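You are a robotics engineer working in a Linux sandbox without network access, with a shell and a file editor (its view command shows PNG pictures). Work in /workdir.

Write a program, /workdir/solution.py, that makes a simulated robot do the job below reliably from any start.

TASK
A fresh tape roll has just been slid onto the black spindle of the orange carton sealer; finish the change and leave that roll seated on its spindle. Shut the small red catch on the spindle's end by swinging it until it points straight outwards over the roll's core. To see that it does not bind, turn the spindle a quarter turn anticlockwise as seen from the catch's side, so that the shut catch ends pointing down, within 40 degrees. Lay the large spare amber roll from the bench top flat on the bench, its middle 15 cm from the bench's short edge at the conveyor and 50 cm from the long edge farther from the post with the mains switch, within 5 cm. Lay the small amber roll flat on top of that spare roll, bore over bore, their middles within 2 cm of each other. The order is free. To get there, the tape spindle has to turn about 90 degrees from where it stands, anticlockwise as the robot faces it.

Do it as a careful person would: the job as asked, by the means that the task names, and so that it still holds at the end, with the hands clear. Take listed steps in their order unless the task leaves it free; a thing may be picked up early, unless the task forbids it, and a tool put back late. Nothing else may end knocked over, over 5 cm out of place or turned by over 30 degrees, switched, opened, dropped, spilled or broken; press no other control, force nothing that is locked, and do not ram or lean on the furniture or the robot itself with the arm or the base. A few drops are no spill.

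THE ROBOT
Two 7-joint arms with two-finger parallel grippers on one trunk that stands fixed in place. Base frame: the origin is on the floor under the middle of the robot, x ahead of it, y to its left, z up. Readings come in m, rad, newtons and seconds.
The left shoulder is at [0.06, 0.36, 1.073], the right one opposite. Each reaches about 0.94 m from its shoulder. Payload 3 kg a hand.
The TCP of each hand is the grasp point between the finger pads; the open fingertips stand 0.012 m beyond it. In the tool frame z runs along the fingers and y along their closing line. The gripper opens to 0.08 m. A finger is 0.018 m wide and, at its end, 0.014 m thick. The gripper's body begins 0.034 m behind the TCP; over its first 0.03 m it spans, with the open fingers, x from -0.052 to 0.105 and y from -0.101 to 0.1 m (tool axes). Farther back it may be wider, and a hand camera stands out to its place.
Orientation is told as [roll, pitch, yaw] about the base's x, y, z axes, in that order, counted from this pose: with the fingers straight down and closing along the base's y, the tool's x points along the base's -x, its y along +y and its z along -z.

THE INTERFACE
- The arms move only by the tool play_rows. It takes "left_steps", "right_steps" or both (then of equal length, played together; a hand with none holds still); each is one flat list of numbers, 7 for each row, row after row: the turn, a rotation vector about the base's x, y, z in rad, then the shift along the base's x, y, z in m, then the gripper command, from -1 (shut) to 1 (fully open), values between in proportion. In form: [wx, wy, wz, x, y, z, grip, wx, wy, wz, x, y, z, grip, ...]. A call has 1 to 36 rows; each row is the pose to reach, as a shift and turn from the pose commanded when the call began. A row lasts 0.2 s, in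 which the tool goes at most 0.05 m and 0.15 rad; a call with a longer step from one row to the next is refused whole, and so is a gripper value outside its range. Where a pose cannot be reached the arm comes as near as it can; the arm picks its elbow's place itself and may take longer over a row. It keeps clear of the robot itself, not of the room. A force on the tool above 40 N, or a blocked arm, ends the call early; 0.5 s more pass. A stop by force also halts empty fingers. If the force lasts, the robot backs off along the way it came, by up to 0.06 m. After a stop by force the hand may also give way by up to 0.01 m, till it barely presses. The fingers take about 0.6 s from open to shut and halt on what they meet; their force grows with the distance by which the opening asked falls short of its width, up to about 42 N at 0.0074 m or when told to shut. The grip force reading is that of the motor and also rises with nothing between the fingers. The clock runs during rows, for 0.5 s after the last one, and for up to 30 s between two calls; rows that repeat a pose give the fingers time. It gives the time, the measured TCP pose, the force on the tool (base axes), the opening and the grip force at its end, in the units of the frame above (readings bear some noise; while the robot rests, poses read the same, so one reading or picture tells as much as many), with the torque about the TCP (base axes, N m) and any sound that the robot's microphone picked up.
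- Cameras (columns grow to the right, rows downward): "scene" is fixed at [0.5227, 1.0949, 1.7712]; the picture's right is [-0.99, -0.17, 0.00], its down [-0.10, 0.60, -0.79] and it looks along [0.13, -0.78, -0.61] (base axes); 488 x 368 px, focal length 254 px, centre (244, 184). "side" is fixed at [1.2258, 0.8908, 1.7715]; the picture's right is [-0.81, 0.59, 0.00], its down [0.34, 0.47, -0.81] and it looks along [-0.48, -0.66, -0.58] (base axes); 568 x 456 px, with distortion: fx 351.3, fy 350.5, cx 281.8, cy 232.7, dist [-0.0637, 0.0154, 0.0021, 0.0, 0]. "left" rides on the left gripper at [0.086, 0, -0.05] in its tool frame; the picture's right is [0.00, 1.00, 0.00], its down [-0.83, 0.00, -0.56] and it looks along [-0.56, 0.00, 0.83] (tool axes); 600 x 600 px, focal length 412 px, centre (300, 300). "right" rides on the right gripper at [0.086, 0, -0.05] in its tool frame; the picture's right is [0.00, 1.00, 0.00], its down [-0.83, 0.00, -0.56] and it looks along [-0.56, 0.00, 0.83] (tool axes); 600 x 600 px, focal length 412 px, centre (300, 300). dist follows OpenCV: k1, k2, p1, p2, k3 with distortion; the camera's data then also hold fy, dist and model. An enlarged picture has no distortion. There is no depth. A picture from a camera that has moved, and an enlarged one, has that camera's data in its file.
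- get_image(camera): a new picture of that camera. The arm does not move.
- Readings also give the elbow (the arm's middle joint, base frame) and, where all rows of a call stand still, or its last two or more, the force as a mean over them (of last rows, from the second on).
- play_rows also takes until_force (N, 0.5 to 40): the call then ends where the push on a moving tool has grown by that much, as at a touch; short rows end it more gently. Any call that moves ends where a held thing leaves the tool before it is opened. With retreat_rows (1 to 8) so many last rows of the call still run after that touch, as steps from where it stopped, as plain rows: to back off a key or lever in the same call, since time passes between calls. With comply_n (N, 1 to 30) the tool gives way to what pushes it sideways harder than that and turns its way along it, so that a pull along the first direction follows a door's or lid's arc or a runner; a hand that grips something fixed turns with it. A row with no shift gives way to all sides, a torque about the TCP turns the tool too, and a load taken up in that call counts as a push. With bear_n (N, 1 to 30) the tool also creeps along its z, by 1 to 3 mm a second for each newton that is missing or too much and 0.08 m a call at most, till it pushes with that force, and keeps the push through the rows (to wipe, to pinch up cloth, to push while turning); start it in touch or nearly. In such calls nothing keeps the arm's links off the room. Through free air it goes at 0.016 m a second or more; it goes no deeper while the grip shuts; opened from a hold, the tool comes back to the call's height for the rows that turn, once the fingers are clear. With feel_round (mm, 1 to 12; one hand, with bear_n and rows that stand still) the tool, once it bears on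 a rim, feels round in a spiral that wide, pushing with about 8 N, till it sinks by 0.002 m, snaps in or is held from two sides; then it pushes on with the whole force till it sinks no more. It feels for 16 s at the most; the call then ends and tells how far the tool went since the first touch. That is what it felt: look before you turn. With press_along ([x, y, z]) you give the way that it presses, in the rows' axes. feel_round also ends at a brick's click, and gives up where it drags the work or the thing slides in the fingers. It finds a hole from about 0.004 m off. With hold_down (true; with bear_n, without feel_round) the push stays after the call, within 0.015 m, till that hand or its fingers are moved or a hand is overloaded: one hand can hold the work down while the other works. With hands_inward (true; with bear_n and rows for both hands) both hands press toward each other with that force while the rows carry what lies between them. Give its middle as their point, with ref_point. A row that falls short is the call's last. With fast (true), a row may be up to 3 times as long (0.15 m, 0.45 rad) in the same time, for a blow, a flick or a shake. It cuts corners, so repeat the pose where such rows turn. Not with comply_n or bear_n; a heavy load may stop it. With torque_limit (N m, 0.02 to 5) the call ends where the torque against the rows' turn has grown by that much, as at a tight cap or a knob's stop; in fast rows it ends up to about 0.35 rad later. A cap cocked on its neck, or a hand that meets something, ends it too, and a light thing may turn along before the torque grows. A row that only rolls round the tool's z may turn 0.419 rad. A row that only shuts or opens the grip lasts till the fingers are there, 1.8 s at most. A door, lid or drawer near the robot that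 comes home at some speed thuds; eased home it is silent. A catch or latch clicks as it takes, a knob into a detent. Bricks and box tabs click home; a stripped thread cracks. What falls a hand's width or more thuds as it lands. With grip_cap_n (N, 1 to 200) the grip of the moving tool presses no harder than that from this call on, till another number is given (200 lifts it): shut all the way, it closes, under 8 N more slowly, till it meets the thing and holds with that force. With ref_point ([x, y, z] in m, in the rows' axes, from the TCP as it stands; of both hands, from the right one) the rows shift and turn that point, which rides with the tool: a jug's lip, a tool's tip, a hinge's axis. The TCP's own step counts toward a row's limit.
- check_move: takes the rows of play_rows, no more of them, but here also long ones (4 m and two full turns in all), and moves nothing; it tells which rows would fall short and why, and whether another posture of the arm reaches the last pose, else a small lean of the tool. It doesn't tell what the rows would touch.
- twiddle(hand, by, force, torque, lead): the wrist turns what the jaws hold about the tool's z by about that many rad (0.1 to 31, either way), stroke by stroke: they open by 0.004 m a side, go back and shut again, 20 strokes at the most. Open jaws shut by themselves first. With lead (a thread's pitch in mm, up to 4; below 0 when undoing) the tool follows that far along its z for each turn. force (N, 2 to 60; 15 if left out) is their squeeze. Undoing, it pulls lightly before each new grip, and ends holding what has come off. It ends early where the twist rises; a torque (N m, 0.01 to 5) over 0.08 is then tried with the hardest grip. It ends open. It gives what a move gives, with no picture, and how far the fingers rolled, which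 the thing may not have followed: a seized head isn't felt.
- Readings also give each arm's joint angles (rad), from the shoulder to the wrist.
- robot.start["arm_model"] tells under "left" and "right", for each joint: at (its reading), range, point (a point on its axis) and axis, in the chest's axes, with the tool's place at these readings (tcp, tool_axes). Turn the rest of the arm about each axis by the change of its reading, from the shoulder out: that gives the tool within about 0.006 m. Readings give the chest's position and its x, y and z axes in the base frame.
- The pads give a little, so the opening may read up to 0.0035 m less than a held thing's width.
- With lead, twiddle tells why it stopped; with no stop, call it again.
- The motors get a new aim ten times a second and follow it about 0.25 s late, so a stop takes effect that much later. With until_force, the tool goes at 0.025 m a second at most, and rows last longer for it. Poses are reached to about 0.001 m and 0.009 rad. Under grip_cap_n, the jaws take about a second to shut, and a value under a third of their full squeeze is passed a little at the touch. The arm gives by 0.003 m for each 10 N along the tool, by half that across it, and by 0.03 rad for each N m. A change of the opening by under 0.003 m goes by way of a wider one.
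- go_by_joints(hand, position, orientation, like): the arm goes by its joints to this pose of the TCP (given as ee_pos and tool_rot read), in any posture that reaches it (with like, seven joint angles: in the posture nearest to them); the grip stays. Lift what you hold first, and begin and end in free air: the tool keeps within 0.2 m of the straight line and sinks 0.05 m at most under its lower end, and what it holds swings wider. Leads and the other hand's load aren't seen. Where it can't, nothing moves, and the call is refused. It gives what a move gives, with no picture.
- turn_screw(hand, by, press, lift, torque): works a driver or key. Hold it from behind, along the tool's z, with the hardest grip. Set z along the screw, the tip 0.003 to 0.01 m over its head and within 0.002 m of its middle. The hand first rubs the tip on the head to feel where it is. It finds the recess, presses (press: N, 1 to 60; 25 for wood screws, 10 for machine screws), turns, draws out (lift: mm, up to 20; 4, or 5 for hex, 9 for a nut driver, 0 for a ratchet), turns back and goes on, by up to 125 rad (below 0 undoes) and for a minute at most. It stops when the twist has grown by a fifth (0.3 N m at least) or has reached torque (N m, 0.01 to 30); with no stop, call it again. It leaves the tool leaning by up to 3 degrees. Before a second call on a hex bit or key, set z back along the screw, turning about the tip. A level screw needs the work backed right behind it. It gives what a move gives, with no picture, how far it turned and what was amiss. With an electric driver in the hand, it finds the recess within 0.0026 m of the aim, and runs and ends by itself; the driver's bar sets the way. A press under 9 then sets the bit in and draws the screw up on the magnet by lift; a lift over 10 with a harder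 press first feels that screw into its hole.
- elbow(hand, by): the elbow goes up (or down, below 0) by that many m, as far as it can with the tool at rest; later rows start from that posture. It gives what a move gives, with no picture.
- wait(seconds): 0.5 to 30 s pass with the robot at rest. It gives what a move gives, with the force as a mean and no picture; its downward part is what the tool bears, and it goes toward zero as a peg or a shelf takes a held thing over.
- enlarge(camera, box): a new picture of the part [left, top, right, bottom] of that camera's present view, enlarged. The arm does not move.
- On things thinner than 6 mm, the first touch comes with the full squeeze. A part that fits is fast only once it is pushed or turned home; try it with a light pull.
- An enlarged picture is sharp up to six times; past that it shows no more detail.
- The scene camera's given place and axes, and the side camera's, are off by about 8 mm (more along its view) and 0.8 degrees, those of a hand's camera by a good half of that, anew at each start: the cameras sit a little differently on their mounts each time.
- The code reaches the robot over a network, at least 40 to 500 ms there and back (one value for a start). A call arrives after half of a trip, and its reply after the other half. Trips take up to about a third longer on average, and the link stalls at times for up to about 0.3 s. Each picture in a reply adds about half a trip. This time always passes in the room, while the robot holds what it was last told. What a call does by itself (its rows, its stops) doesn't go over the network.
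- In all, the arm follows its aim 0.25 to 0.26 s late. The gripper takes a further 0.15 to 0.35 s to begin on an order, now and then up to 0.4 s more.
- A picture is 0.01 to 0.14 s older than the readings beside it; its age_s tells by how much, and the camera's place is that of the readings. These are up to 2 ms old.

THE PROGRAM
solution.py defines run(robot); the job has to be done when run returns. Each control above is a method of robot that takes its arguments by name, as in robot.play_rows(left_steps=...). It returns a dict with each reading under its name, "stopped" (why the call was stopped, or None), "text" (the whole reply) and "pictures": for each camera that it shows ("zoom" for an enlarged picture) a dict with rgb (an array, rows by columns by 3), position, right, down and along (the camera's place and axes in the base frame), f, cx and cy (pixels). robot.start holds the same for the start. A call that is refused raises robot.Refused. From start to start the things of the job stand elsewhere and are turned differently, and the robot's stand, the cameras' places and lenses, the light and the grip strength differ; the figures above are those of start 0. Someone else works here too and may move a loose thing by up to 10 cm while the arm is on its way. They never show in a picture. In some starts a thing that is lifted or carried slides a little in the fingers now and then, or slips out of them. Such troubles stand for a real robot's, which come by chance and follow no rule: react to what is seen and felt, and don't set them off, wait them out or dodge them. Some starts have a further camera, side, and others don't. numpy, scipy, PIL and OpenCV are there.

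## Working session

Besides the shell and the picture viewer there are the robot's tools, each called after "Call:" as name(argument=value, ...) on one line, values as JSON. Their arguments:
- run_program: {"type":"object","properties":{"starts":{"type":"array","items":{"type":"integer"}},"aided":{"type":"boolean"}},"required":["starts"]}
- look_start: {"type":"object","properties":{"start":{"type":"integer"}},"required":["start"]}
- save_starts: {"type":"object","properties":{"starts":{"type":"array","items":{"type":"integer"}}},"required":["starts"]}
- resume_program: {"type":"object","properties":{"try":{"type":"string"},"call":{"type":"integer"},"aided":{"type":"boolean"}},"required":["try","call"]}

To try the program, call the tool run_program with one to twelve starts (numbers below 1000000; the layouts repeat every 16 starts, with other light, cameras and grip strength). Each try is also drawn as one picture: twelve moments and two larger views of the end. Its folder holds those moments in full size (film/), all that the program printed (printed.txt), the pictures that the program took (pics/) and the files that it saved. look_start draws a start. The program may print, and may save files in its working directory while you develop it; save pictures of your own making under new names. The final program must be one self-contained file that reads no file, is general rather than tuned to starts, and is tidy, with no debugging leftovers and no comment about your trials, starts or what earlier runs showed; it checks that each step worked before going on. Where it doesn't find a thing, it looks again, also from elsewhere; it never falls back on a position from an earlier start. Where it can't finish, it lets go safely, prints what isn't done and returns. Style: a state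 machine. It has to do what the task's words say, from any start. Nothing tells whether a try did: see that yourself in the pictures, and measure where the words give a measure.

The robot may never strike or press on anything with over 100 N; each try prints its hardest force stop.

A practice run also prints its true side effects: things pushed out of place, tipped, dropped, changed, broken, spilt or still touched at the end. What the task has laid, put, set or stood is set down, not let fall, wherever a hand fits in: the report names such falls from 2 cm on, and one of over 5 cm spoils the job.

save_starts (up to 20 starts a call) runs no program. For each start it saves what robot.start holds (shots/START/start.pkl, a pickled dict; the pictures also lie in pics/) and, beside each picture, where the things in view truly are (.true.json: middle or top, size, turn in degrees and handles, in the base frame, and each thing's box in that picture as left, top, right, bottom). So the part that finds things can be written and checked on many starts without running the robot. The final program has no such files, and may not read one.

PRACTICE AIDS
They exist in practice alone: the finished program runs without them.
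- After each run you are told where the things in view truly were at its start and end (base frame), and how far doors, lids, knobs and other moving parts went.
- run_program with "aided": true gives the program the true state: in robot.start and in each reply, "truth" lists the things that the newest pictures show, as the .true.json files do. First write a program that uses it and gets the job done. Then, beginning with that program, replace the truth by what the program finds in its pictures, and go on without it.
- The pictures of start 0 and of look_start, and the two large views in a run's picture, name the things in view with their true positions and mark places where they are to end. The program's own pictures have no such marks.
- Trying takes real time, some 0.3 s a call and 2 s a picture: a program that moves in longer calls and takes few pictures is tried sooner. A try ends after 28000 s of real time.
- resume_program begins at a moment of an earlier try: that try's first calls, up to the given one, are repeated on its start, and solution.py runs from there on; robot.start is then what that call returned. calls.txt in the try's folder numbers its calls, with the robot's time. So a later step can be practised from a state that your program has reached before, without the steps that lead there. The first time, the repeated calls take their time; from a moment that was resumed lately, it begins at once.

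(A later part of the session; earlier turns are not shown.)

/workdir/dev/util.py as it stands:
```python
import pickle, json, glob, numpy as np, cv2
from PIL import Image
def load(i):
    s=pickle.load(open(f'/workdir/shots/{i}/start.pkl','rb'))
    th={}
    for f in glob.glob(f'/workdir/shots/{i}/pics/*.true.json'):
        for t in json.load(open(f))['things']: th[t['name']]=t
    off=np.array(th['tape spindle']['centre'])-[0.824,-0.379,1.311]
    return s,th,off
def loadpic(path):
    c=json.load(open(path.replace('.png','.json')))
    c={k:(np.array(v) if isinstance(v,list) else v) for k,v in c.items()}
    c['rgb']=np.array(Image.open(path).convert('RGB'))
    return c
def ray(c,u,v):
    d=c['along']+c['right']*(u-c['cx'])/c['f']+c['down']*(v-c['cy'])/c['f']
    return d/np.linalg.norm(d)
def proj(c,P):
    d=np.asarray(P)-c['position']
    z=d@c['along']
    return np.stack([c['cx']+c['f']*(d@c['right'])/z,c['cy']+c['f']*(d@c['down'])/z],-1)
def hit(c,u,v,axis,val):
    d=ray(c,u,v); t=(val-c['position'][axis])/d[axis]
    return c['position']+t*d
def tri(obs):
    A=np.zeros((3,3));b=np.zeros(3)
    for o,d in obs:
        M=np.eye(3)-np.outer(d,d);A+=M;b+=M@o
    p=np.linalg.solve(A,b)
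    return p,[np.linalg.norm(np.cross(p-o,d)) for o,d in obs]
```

```bash
cd /workdir/dev; cat > kin.py <<'E'
from util import *
from scipy.spatial.transform import Rotation as Rot
from scipy.optimize import least_squares
s0=load(0)[0]
CH=np.array([0,0,1.073])
def fk(hand,q,pts=False):
    m=s0['arm_model'][hand]
    R=np.eye(3);t=np.zeros(3);P=[]
    for a,p,ax,qq in zip(m['at'],m['point'],m['axis'],q):
        ax=np.array(ax)/np.linalg.norm(ax);p=np.array(p)
        P.append(R@p+t+CH)
        Rj=Rot.from_rotvec(ax*(qq-a)).as_matrix()
        t=t+R@(p-Rj@p);R=R@Rj
    pos=R@np.array(m['tcp'])+t+CH
    A=R@np.array(m['tool_axes']).T
    return (pos,A,np.array(P)) if pts else (pos,A)
R0=np.diag([-1.,1,-1])
def ik(hand,pos,A,q0):
    m=s0['arm_model'][hand];lo,hi=np.array(m['range']).T
    def f(q):
        p,B=fk(hand,q)
        return np.r_[p-pos,0.3*Rot.from_matrix(B@A.T).as_rotvec(),1e-3*(q-q0)]
    r=least_squares(f,np.clip(q0,lo+1e-3,hi-1e-3),bounds=(lo,hi))
    return r.x,np.linalg.norm(r.fun[:6])
if __name__=='__main__':
    np.set_printoptions(precision=3,suppress=True,linewidth=200)
    q0=np.array([0,1.0,0,1.0,0,1.0,0])
    # wrist distance for grips: azimuth a of grip point from near side, tilt about closing axis
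    sh=np.array([.06,.36,1.073])
    for name,rad,z in [('large',.0715,.745),('small',.0465,.793)]:
      for goal in [(0.88,0.47),(0.93,0.47),(0.93,0.42)]:
        print(name,goal)
        for a in [0,30,45,60,90]:
            row=[]
            for tilt in [0,10,20,30,45]:
                out=np.array([-np.cos(np.radians(a)),np.sin(np.radians(a))*-1,0])
                pos=np.r_[goal,z]+rad*out
                tang=np.cross([0,0,1],out); 
                if tang[0]<0: tang=-tang
                zt=np.cos(np.radians(tilt))*np.array([0,0,-1])+np.sin(np.radians(tilt))*tang
                w=pos-0.207*zt
                v=w-sh; al=v@zt; pr=np.sqrt(v@v-al*al)-0.088
                row.append(np.hypot(al,pr))
            print('  ',a,np.array(row))
    print(fk('left',s0['left_joint angles'],True))
E
python3 kin.py
```

```text
large (0.88, 0.47)
   0 [0.679 0.685 0.694 0.704 0.724]
   30 [0.684 0.672 0.663 0.657 0.654]
   45 [0.694 0.675 0.659 0.647 0.637]
   60 [0.708 0.683 0.662 0.647 0.633]
   90 [0.743 0.712 0.687 0.67  0.659]
large (0.93, 0.47)
   0 [0.728 0.734 0.742 0.752 0.77 ]
   30 [0.734 0.721 0.712 0.705 0.701]
   45 [0.744 0.724 0.707 0.695 0.684]
   60 [0.757 0.732 0.71  0.694 0.68 ]
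   90 [0.792 0.761 0.736 0.718 0.706]
large (0.93, 0.42)
   0 [0.723 0.727 0.733 0.741 0.757]
   30 [0.731 0.716 0.705 0.697 0.691]
   45 [0.741 0.72  0.703 0.689 0.677]
   60 [0.756 0.729 0.707 0.691 0.677]
   90 [0.791 0.76  0.735 0.717 0.705]
small (0.88, 0.47)
   0 [0.697 0.703 0.711 0.721 0.738]
   30 [0.7   0.688 0.678 0.671 0.666]
   45 [0.707 0.686 0.669 0.656 0.644]
   60 [0.716 0.689 0.667 0.65  0.634]
   90 [0.738 0.706 0.679 0.659 0.644]
small (0.93, 0.47)
   0 [0.746 0.752 0.759 0.769 0.785]
   30 [0.75  0.737 0.727 0.719 0.714]
   45 [0.756 0.736 0.718 0.705 0.692]
   60 [0.765 0.739 0.716 0.698 0.682]
   90 [0.788 0.755 0.728 0.708 0.692]
small (0.93, 0.42)
   0 [0.741 0.745 0.75  0.758 0.772]
   30 [0.746 0.731 0.72  0.711 0.703]
   45 [0.753 0.731 0.713 0.698 0.684]
   60 [0.762 0.735 0.712 0.693 0.676]
   90 [0.786 0.753 0.726 0.705 0.69 ]
(array([0.424, 0.236, 1.435]), array([[-1.   , -0.001,  0.001],
       [-0.001,  1.   ,  0.001],
       [-0.001,  0.001, -1.   ]]), array([[ 0.06 ,  0.36 ,  1.073],
       [ 0.06 ,  0.36 ,  1.073],
       [-0.032,  0.369,  1.375],
       [ 0.044,  0.348,  1.399],
       [ 0.34 ,  0.26 ,  1.642],
       [ 0.34 ,  0.26 ,  1.642],
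       [ 0.424,  0.236,  1.535]]))
```

```bash
cd /workdir; cat > dev/base.py <<'E'
import numpy as np, cv2
from scipy.spatial.transform import Rotation as Rot
np.set_printoptions(precision=4,suppress=True,linewidth=200)
R0=np.diag([-1.,1,-1])
def axes(rpy): return Rot.from_euler('xyz',rpy).as_matrix()@R0
def rv(v): return Rot.from_rotvec(v).as_matrix()
class Arm:
    def __init__(s,robot,name):
        s.robot=robot;s.name=name;s.read(robot.start);s.grip=float(np.clip(s.gap/0.04-1,-1,1))
    def read(s,r):
        n=s.name;s.r=r
        s.pos=np.array(r[n+'_ee_pos']);s.R=axes(r[n+'_tool_rot']);s.gap=r[n+'_finger_gap'];s.F=np.array(r[n+'_ft_force']);s.M=np.array(r[n+'_moment']);s.q=np.array(r[n+'_joint angles'])
    def show(s,tag=''):
        r=s.r;n=s.name
        print(tag,n,'t',r['time_s'],'pos',s.pos,'rot',r[n+'_tool_rot'],'F',s.F,'M',s.M,'gap',s.gap,'gf',r[n+'_finger_force'],'q',s.q,'elb',r[n+'_elbow'],'stop',r['stopped'],list(r.get('pictures',{})))
    def play(s,rows,**k):
        r=s.robot.play_rows(**{s.name+'_steps':[float(x) for row in rows for x in row]},**k);s.read(r);return r
    def go(s,pos=None,R=None,grip=None,step=0.03,turn=0.12,hold=0,**k):
        pos=s.pos if pos is None else np.array(pos,float);R=s.R if R is None else R
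        if grip is not None:s.grip=grip
        d=pos-s.pos;w=Rot.from_matrix(R@s.R.T).as_rotvec()
        n=int(max(1,np.ceil(np.linalg.norm(d)/step),np.ceil(np.linalg.norm(w)/turn)))
        n=min(n,36-hold)
        rows=[np.r_[w*i/n,d*i/n,s.grip] for i in range(1,n+1)]
        rows+=[rows[-1]]*hold
        r=s.play(rows,**k);s.show('go');return r
def truth(r): return {t['name']:t for t in r.get('truth',[])}
E
cat dev/base.py > solution.py; cat >> solution.py <<'E'
def run(robot):
    L=Arm(robot,'left');R=Arm(robot,'right')
    print(robot.start.get('truth'))
    R.go([R.pos[0],-0.38,R.pos[2]])
    print(R.r['text'])
    R.go([0.55,-0.38,1.34],axes([0,-np.pi/2,0]))
    robot.get_image(camera='right')
    R.go([0.68,-0.37,1.32],axes([0,-np.pi/2,0]))
    r=robot.get_image(camera='right')
    print(r['text'])
    robot.enlarge(camera='right',box=[200,250,400,450])
    L.go([L.pos[0],0.45,L.pos[2]])
    L.go([0.68,0.5,1.1])
    robot.get_image(camera='left')
    r=robot.get_image(camera='side')
    r=robot.get_image(camera='scene')
    robot.enlarge(camera='scene',box=[160,150,320,310])
E
```

```text
(no output)
```

Call:
run_program(starts=[0], aided=true)

```text
start 0: the program ran to its end; ended at 18 s after 12 calls; force stops 0; side effects: none; picture: runs/002_start0/film.png
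truly, at the start (base frame, m): tape roll catch middle [0.775, -0.358, 1.318], turned to 100.0 degrees (shut 0.0, open 120.0); tape spindle middle [0.824, -0.379, 1.311], turned to 0.0 degrees (shut 0.0, open 360.0); spare machine tape roll middle [0.635, 0.425, 0.74], turned -23.0 degrees; hand tape roll middle [0.666, 0.633, 0.74], turned -2.0 degrees; mains isolator middle [0.267, 0.07, 1.125], turned to 45.0 degrees (shut -45.0, open 45.0)
truly, at the end (base frame, m): tape roll catch middle [0.775, -0.358, 1.318], turned to 100.0 degrees (shut 0.0, open 120.0); tape spindle middle [0.824, -0.379, 1.311], turned to 0.0 degrees (shut 0.0, open 360.0); spare machine tape roll middle [0.635, 0.425, 0.74], turned -23.0 degrees; hand tape roll middle [0.666, 0.633, 0.74], turned -2.0 degrees; large tape roll middle [0.823, -0.379, 1.309], turned 90.0 degrees; pressure wheel middle [0.676, -0.416, 0.946], turned to 0.0 degrees (shut 0.0, open 360.0)
truly, parts that move: tape roll catch turns from 0 (shut) to 120 (open) degrees: 100 at the start, 100 to 100 on the way, 100 at the end; tape spindle turns from 0 (shut) to 360 (open) degrees: 0 at the start, 0 to 0 on the way, 0 at the end; mains isolator turns from -45 (shut) to 45 (open) degrees: 45 at the start, 45 to 45 on the way, 45 at the end; pressure wheel turns from 0 (shut) to 360 (open) degrees: 0 at the start, 0 to 0 on the way, 0 at the end; pressure wheel turns from 0 (shut) to 360 (open) degrees: 0 at the start, 0 to 0 on the way, 0 at the end; pressure wheel turns from 0 (shut) to 360 (open) degrees: 0 at the start, 0 to 0 on the way, 0 at the end
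, 'axis': [-1.0, 0.0, 0.0], 'pivot': [0.847, -0.379, 1.311], 'now': 0.0, 'shut_open': [0.0, 360.0]}, {'name': 'spare machine tape roll', 'centre': [0.635, 0.425, 0.74], 'size': [0.21, 0.21, 0.048], 'yaw': -23.0, 'tilt': 0, 'foot_top_z': [0.716, 0.764]}, {'name': 'hand tape roll', 'centre': [0.666, 0.633, 0.74], 'size': [0.11, 0.11, 0.048], 'yaw': -2.0, 'tilt': 0, 'foot_top_z': [0.716, 0.764]}, {'name': 'mains isolator', 'centre': [0.267, 0.07, 1.125], 'handles': [[0.259, 0.07, 1.125]], 'moves': 'turns', 'axis': [1.0, 0.0, 0.0], 'pivot': [0.279, 0.07, 1.125], 'now': 45.0, 'shut_open': [-45.0, 45.0]}]
go right t 2.5 pos [ 0.3764 -0.3798  1.4348] rot [0.001, 0.0, 0.001] F [-0.6  0.9 -0.4] M [-0.02  0.01  0.05] gap 0.0799 gf 0.2 q [ 0.234 -0.494 -0.166  1.571 -0.086  2.056  0.045] elb [-0.0136, -0.3924, 1.3901] stop None []
time_s: 2.5
left_ee_pos: [0.4241, 0.2355, 1.4345]
left_tool_rot: [0.0, 0.0, 0.0]
left_ft_force: [-1.3, 1.4, -0.6]
left_moment: [-0.02, -0.01, 0.02]
left_finger_gap: 0.08
left_finger_force: 0.0
left_joint angles: [0.099, -0.298, 0.162, 1.41, 0.052, 2.025, 0.278]
left_elbow: [0.0451, 0.3482, 1.4012]
right_ee_pos: [0.3764, -0.3798, 1.4348]
right_tool_rot: [0.001, 0.0, 0.001]
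right_ft_force: [-0.6, 0.9, -0.4]
right_moment: [-0.02, 0.01, 0.05]
right_finger_gap: 0.0799
right_finger_force: 0.2
right_joint angles: [0.234, -0.494, -0.166, 1.571, -0.086, 2.056, 0.045]
right_elbow: [-0.0136, -0.3924, 1.3901]
right joints allow a turn about the tool's z of: [2.269, -5.411]
chest position: [-0.0001, 0.0002, 1.0731]
chest axes: [[1.0, 0.0, 0.0], [0.0, 1.0, -0.0002], [0.0, 0.0002, 1.0]]
go right t 6.3 pos [ 0.55   -0.3807  1.3392] rot [1.121, -1.565, -1.119] F [ 0.4 -0.2 -0.4] M [0.02 0.   0.01] gap 0.0799 gf 0.0 q [-0.047 -0.517 -0.058  2.651 -0.185 -0.569  0.133] elb [-0.0255, -0.3579, 1.3871] stop None []
go right t 8.3 pos [ 0.5627 -0.3791  1.3365] rot [0.11, -1.56, -0.112] F [0.5 0.1 0.4] M [-0.02  0.03  0.  ] gap 0.0799 gf 0.1 q [ 0.08  -0.478 -0.12   2.625 -0.049 -0.567 -0.014] elb [-0.0134, -0.376, 1.3903] stop None []
taken
go left t 11.9 pos [0.4226 0.4493 1.4344] rot [-0.002, 0.0, 0.0] F [-0.4  0.1  0.1] M [0.03 0.03 0.02] gap 0.08 gf 0.1 q [-0.017 -0.332 -0.154  1.443 -0.052  2.026 -0.185] elb [0.0332, 0.3734, 1.3954] stop None []
go left t 15.8 pos [0.6815 0.501  1.1018] rot [0.0, 0.002, 0.0] F [-0.6 -1.   0.4] M [ 0.03 -0.06  0.01] gap 0.08 gf 0.0 q [-0.051  0.262 -0.195  1.651  0.054  1.236 -0.257] elb [0.2179, 0.3844, 1.3575] stop None []
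```

```bash
cd /workdir; ls runs/002_start0 runs/002_start0/*/; cat runs/002_start0/calls.txt | cut -c1-400; head -c 1500 runs/002_start0/printed.txt
```

```text
runs/002_start0:
calls.txt
film
film.png
pics
printed.txt
solution.py

runs/002_start0/film/:
00_0s.png
01_0s.png
02_7s.png
03_7s.png
04_7s.png
05_12s.png
06_12s.png
07_17s.png
08_17s.png
09_17s.png
10_18s.png
11_18s.png

runs/002_start0/pics/:
000_left.json
000_left.png
000_right.json
000_right.png
000_scene.json
000_scene.png
000_side.json
000_side.png
004_right.json
004_right.png
006_right.json
006_right.png
007_zoom.json
007_zoom.png
011_left.json
011_left.png
012_side.json
012_side.png
013_scene.json
013_scene.png
014_zoom.json
014_zoom.png
1 2.5 s play_rows
2 6.3 s play_rows
3 6.8 s get_image
4 8.3 s play_rows
5 8.7 s get_image
6 9.2 s enlarge
7 11.9 s play_rows
8 15.8 s play_rows
9 16.2 s get_image
10 16.9 s get_image
11 17.4 s get_image
12 18.0 s enlarge
[{'name': 'tape roll catch', 'centre': [0.775, -0.358, 1.318], 'handles': [[0.769, -0.358, 1.317]], 'moves': 'turns', 'axis': [1.0, 0.0, 0.0], 'pivot': [0.785, -0.357, 1.311], 'now': 100.0, 'shut_open': [0.0, 120.0]}, {'name': 'tape spindle', 'centre': [0.824, -0.379, 1.311], 'moves': 'turns', 'axis': [-1.0, 0.0, 0.0], 'pivot': [0.847, -0.379, 1.311], 'now': 0.0, 'shut_open': [0.0, 360.0]}, {'name': 'spare machine tape roll', 'centre': [0.635, 0.425, 0.74], 'size': [0.21, 0.21, 0.048], 'yaw': -23.0, 'tilt': 0, 'foot_top_z': [0.716, 0.764]}, {'name': 'hand tape roll', 'centre': [0.666, 0.633, 0.74], 'size': [0.11, 0.11, 0.048], 'yaw': -2.0, 'tilt': 0, 'foot_top_z': [0.716, 0.764]}, {'name': 'mains isolator', 'centre': [0.267, 0.07, 1.125], 'handles': [[0.259, 0.07, 1.125]], 'moves': 'turns', 'axis': [1.0, 0.0, 0.0], 'pivot': [0.279, 0.07, 1.125], 'now':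 45.0, 'shut_open': [-45.0, 45.0]}]
go right t 2.5 pos [ 0.3764 -0.3798  1.4348] rot [0.001, 0.0, 0.001] F [-0.6  0.9 -0.4] M [-0.02  0.01  0.05] gap 0.0799 gf 0.2 q [ 0.234 -0.494 -0.166  1.571 -0.086  2.056  0.045] elb [-0.0136, -0.3924, 1.3901] stop None []
time_s: 2.5
left_ee_pos: [0.4241, 0.2355, 1.4345]
left_tool_rot: [0.0, 0.0, 0.0]
left_ft_force: [-1.3, 1.4, -0.6]
left_moment: [-0.02, -0.01, 0.02]
left_finger_gap: 0.08
left_finger_force: 0.0
left_joint angles: [0.099, -0.298, 0.162, 1.41, 0.052, 2.025, 0.278]
left_elbow: [0.0451, 0.3482, 1.4012]
right_ee_pos: [0.3764, -0.3798, 1.4348]
right_tool_rot: [0.001, 0.0, 0.001]
```

View /workdir/runs/002_start0/film.png

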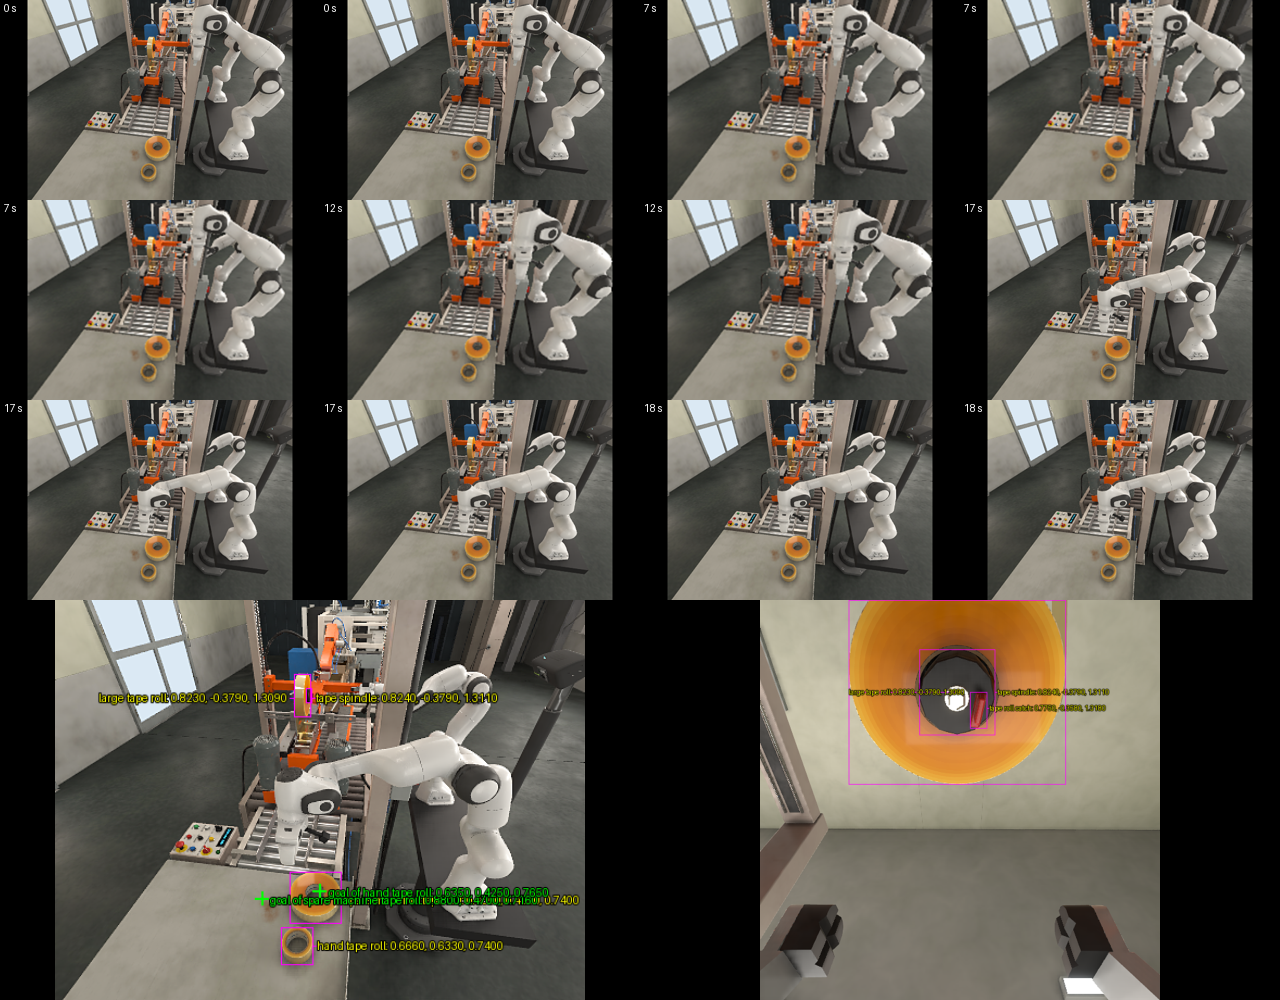

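```bash
cd /workdir; python3 -c "
from PIL import Image
d='runs/002_start0/pics/'
ims=[Image.open(d+n) for n in ['006_right.png','011_left.png','014_zoom.png','012_side.png']]
print([i.size for i in ims])
ims.append(ims[0].crop((230,60,370,210)).resize((560,600),Image.LANCZOS))
ims.append(Image.open('runs/002_start0/film/11_18s.png'))
print(ims[-1].size)
M=Image.new('RGB',(1800,1200))
for i,im in enumerate(ims): M.paste(im,((i%3)*600,(i//3)*600))
M.save('pics/a.png')"
```

```text
[(600, 600), (600, 600), (488, 368), (568, 456)]
(640, 400)
```

View /workdir/pics/a.png

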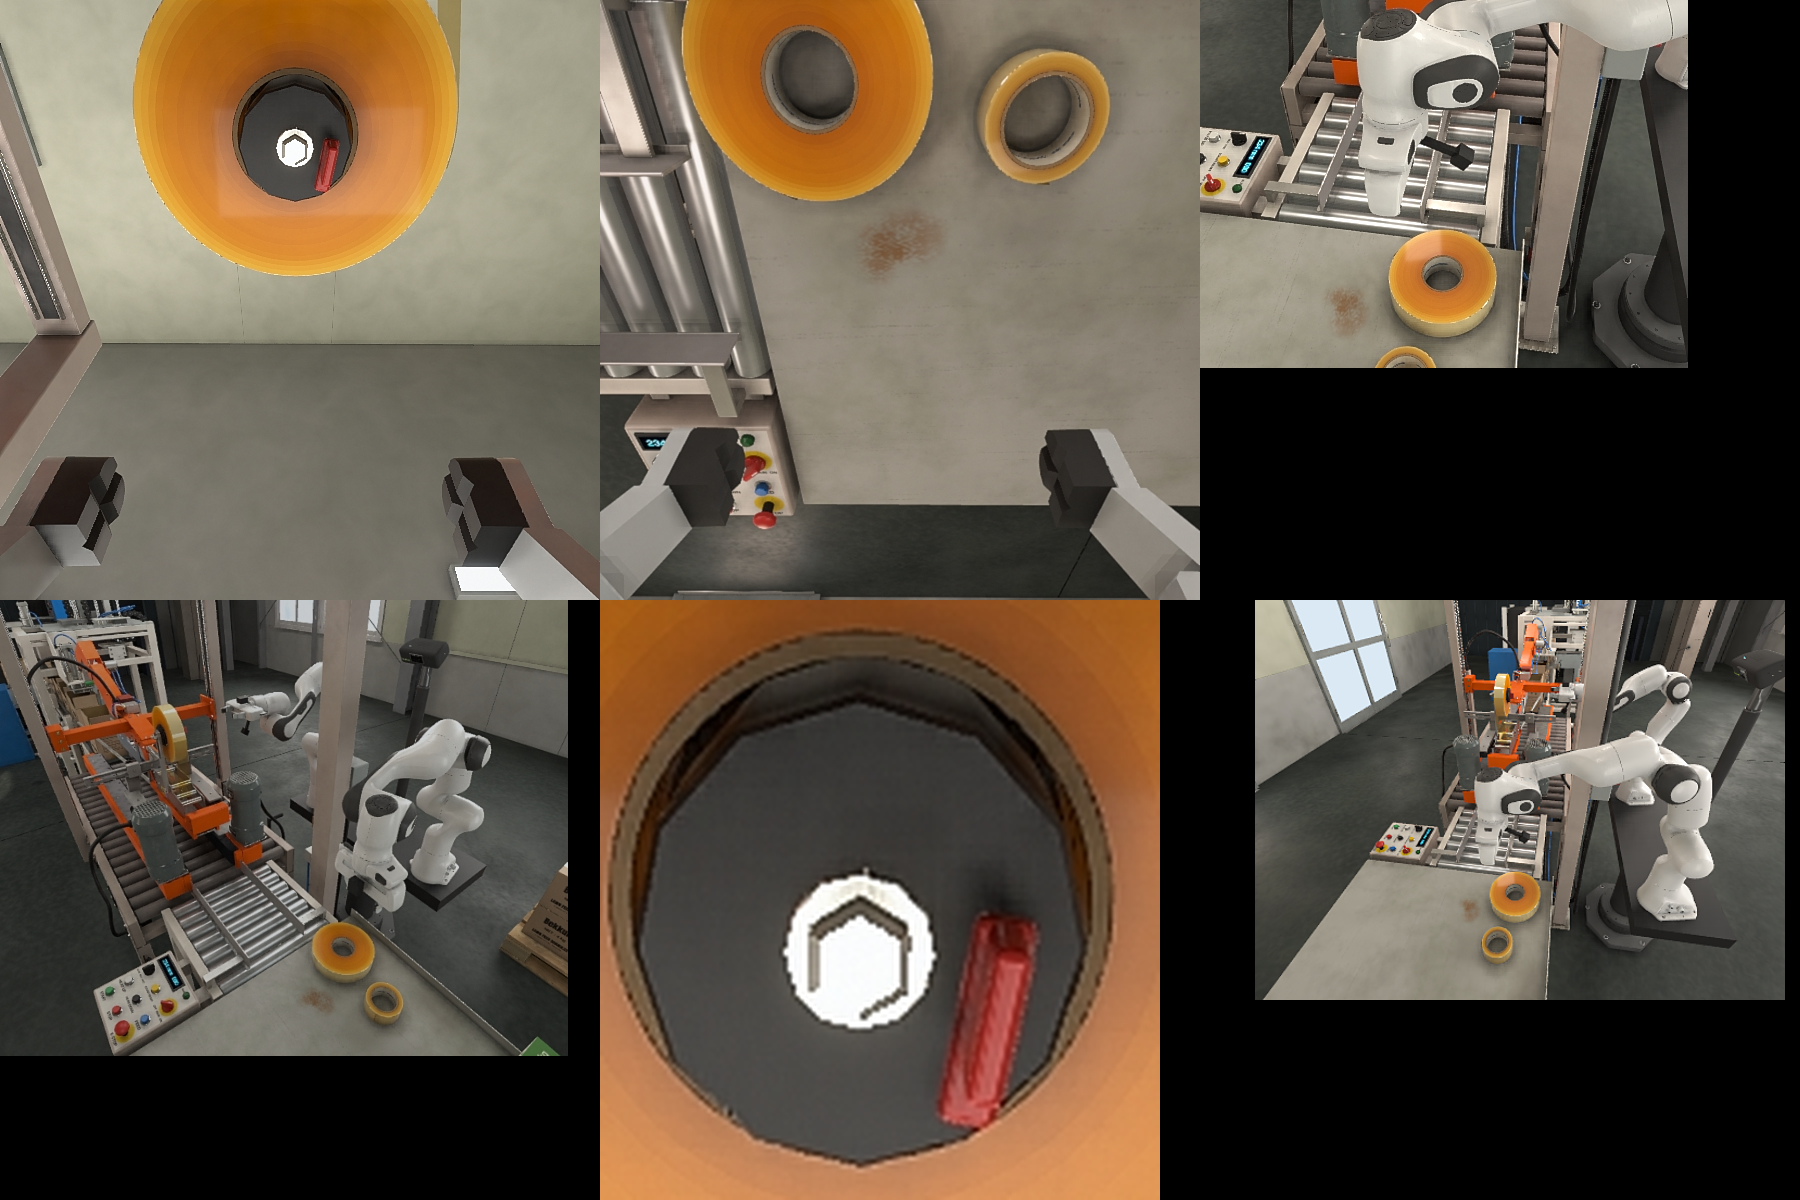

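```bash
cd /workdir/dev; cat > p1.py <<'E'
from kin import *
np.set_printoptions(precision=2,suppress=True,linewidth=200)
def axes(rpy): return Rot.from_euler('xyz',rpy).as_matrix()@R0
m=s0['arm_model']['right'];lo,hi=np.array(m['range']).T
def ik5(pos,A,q5,q0):
    def f(q):
        p,B=fk('right',q)
        return np.r_[p-pos,0.3*Rot.from_matrix(B@A.T).as_rotvec(),0.1*(q[4]-q5),1e-4*(q-q0)]
    r=least_squares(f,np.clip(q0,lo+1e-3,hi-1e-3),bounds=(lo,hi))
    return r.x,np.linalg.norm(r.fun[:7])
A=axes([0,-np.pi/2,0])
rng=np.random.default_rng(0)
for x in [0.6,0.68,0.775,0.825]:
    print('x',x)
    for q5 in [-2.5,-2,-1.57,-1,-.5,0,.5,1,1.57,2,2.5]:
        sols=[]
        for k in range(6):
            q0=np.array([0,-0.2,0,2.2,q5,0,0.])+rng.normal(size=7)*[1,.5,1,.3,0,.4,1]
            q,e=ik5(np.array([x,-0.38,1.311]),A,q5,q0)
            if e<1e-3:
                P=fk('right',q,True)[2]
                if not any(np.linalg.norm(P[3]-s)<0.01 for s in sols):
                    sols.append(P[3]);print('  ',q,'elbow',P[3],'wrist',P[4])
E
python3 p1.py
```

```text
x 0.6
   [ 1.05 -0.85 -0.94  2.31 -2.5   0.42  1.86] elbow [ 0.02 -0.57  1.32] wrist [ 0.39 -0.46  1.34]
   [-0.96 -0.71  0.82  2.31  2.5   0.42 -2.03] elbow [ 0.02 -0.19  1.35] wrist [ 0.39 -0.3   1.35]
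x 0.68
   [-1.68  0.99  1.95  2.12 -2.5   0.55  1.62] elbow [ 0.11 -0.61  1.27] wrist [ 0.47 -0.47  1.32]
   [-1.45 -0.82  1.17  2.12  2.5   0.55 -1.79] elbow [ 0.11 -0.14  1.31] wrist [ 0.47 -0.29  1.33]
x 0.775
x 0.825
   [-1.15  0.92  1.55  1.55 -2.5   0.4   1.58] elbow [ 0.24 -0.56  1.26] wrist [ 0.62 -0.47  1.31]
   [-0.23  0.35  0.25  1.75  0.   -0.52 -0.08] elbow [ 0.24 -0.38  1.34] wrist [ 0.62 -0.37  1.22]
   [ 1.08  0.76 -1.45  1.55  2.5   0.39 -1.76] elbow [ 0.24 -0.2   1.3 ] wrist [ 0.62 -0.29  1.33]
```

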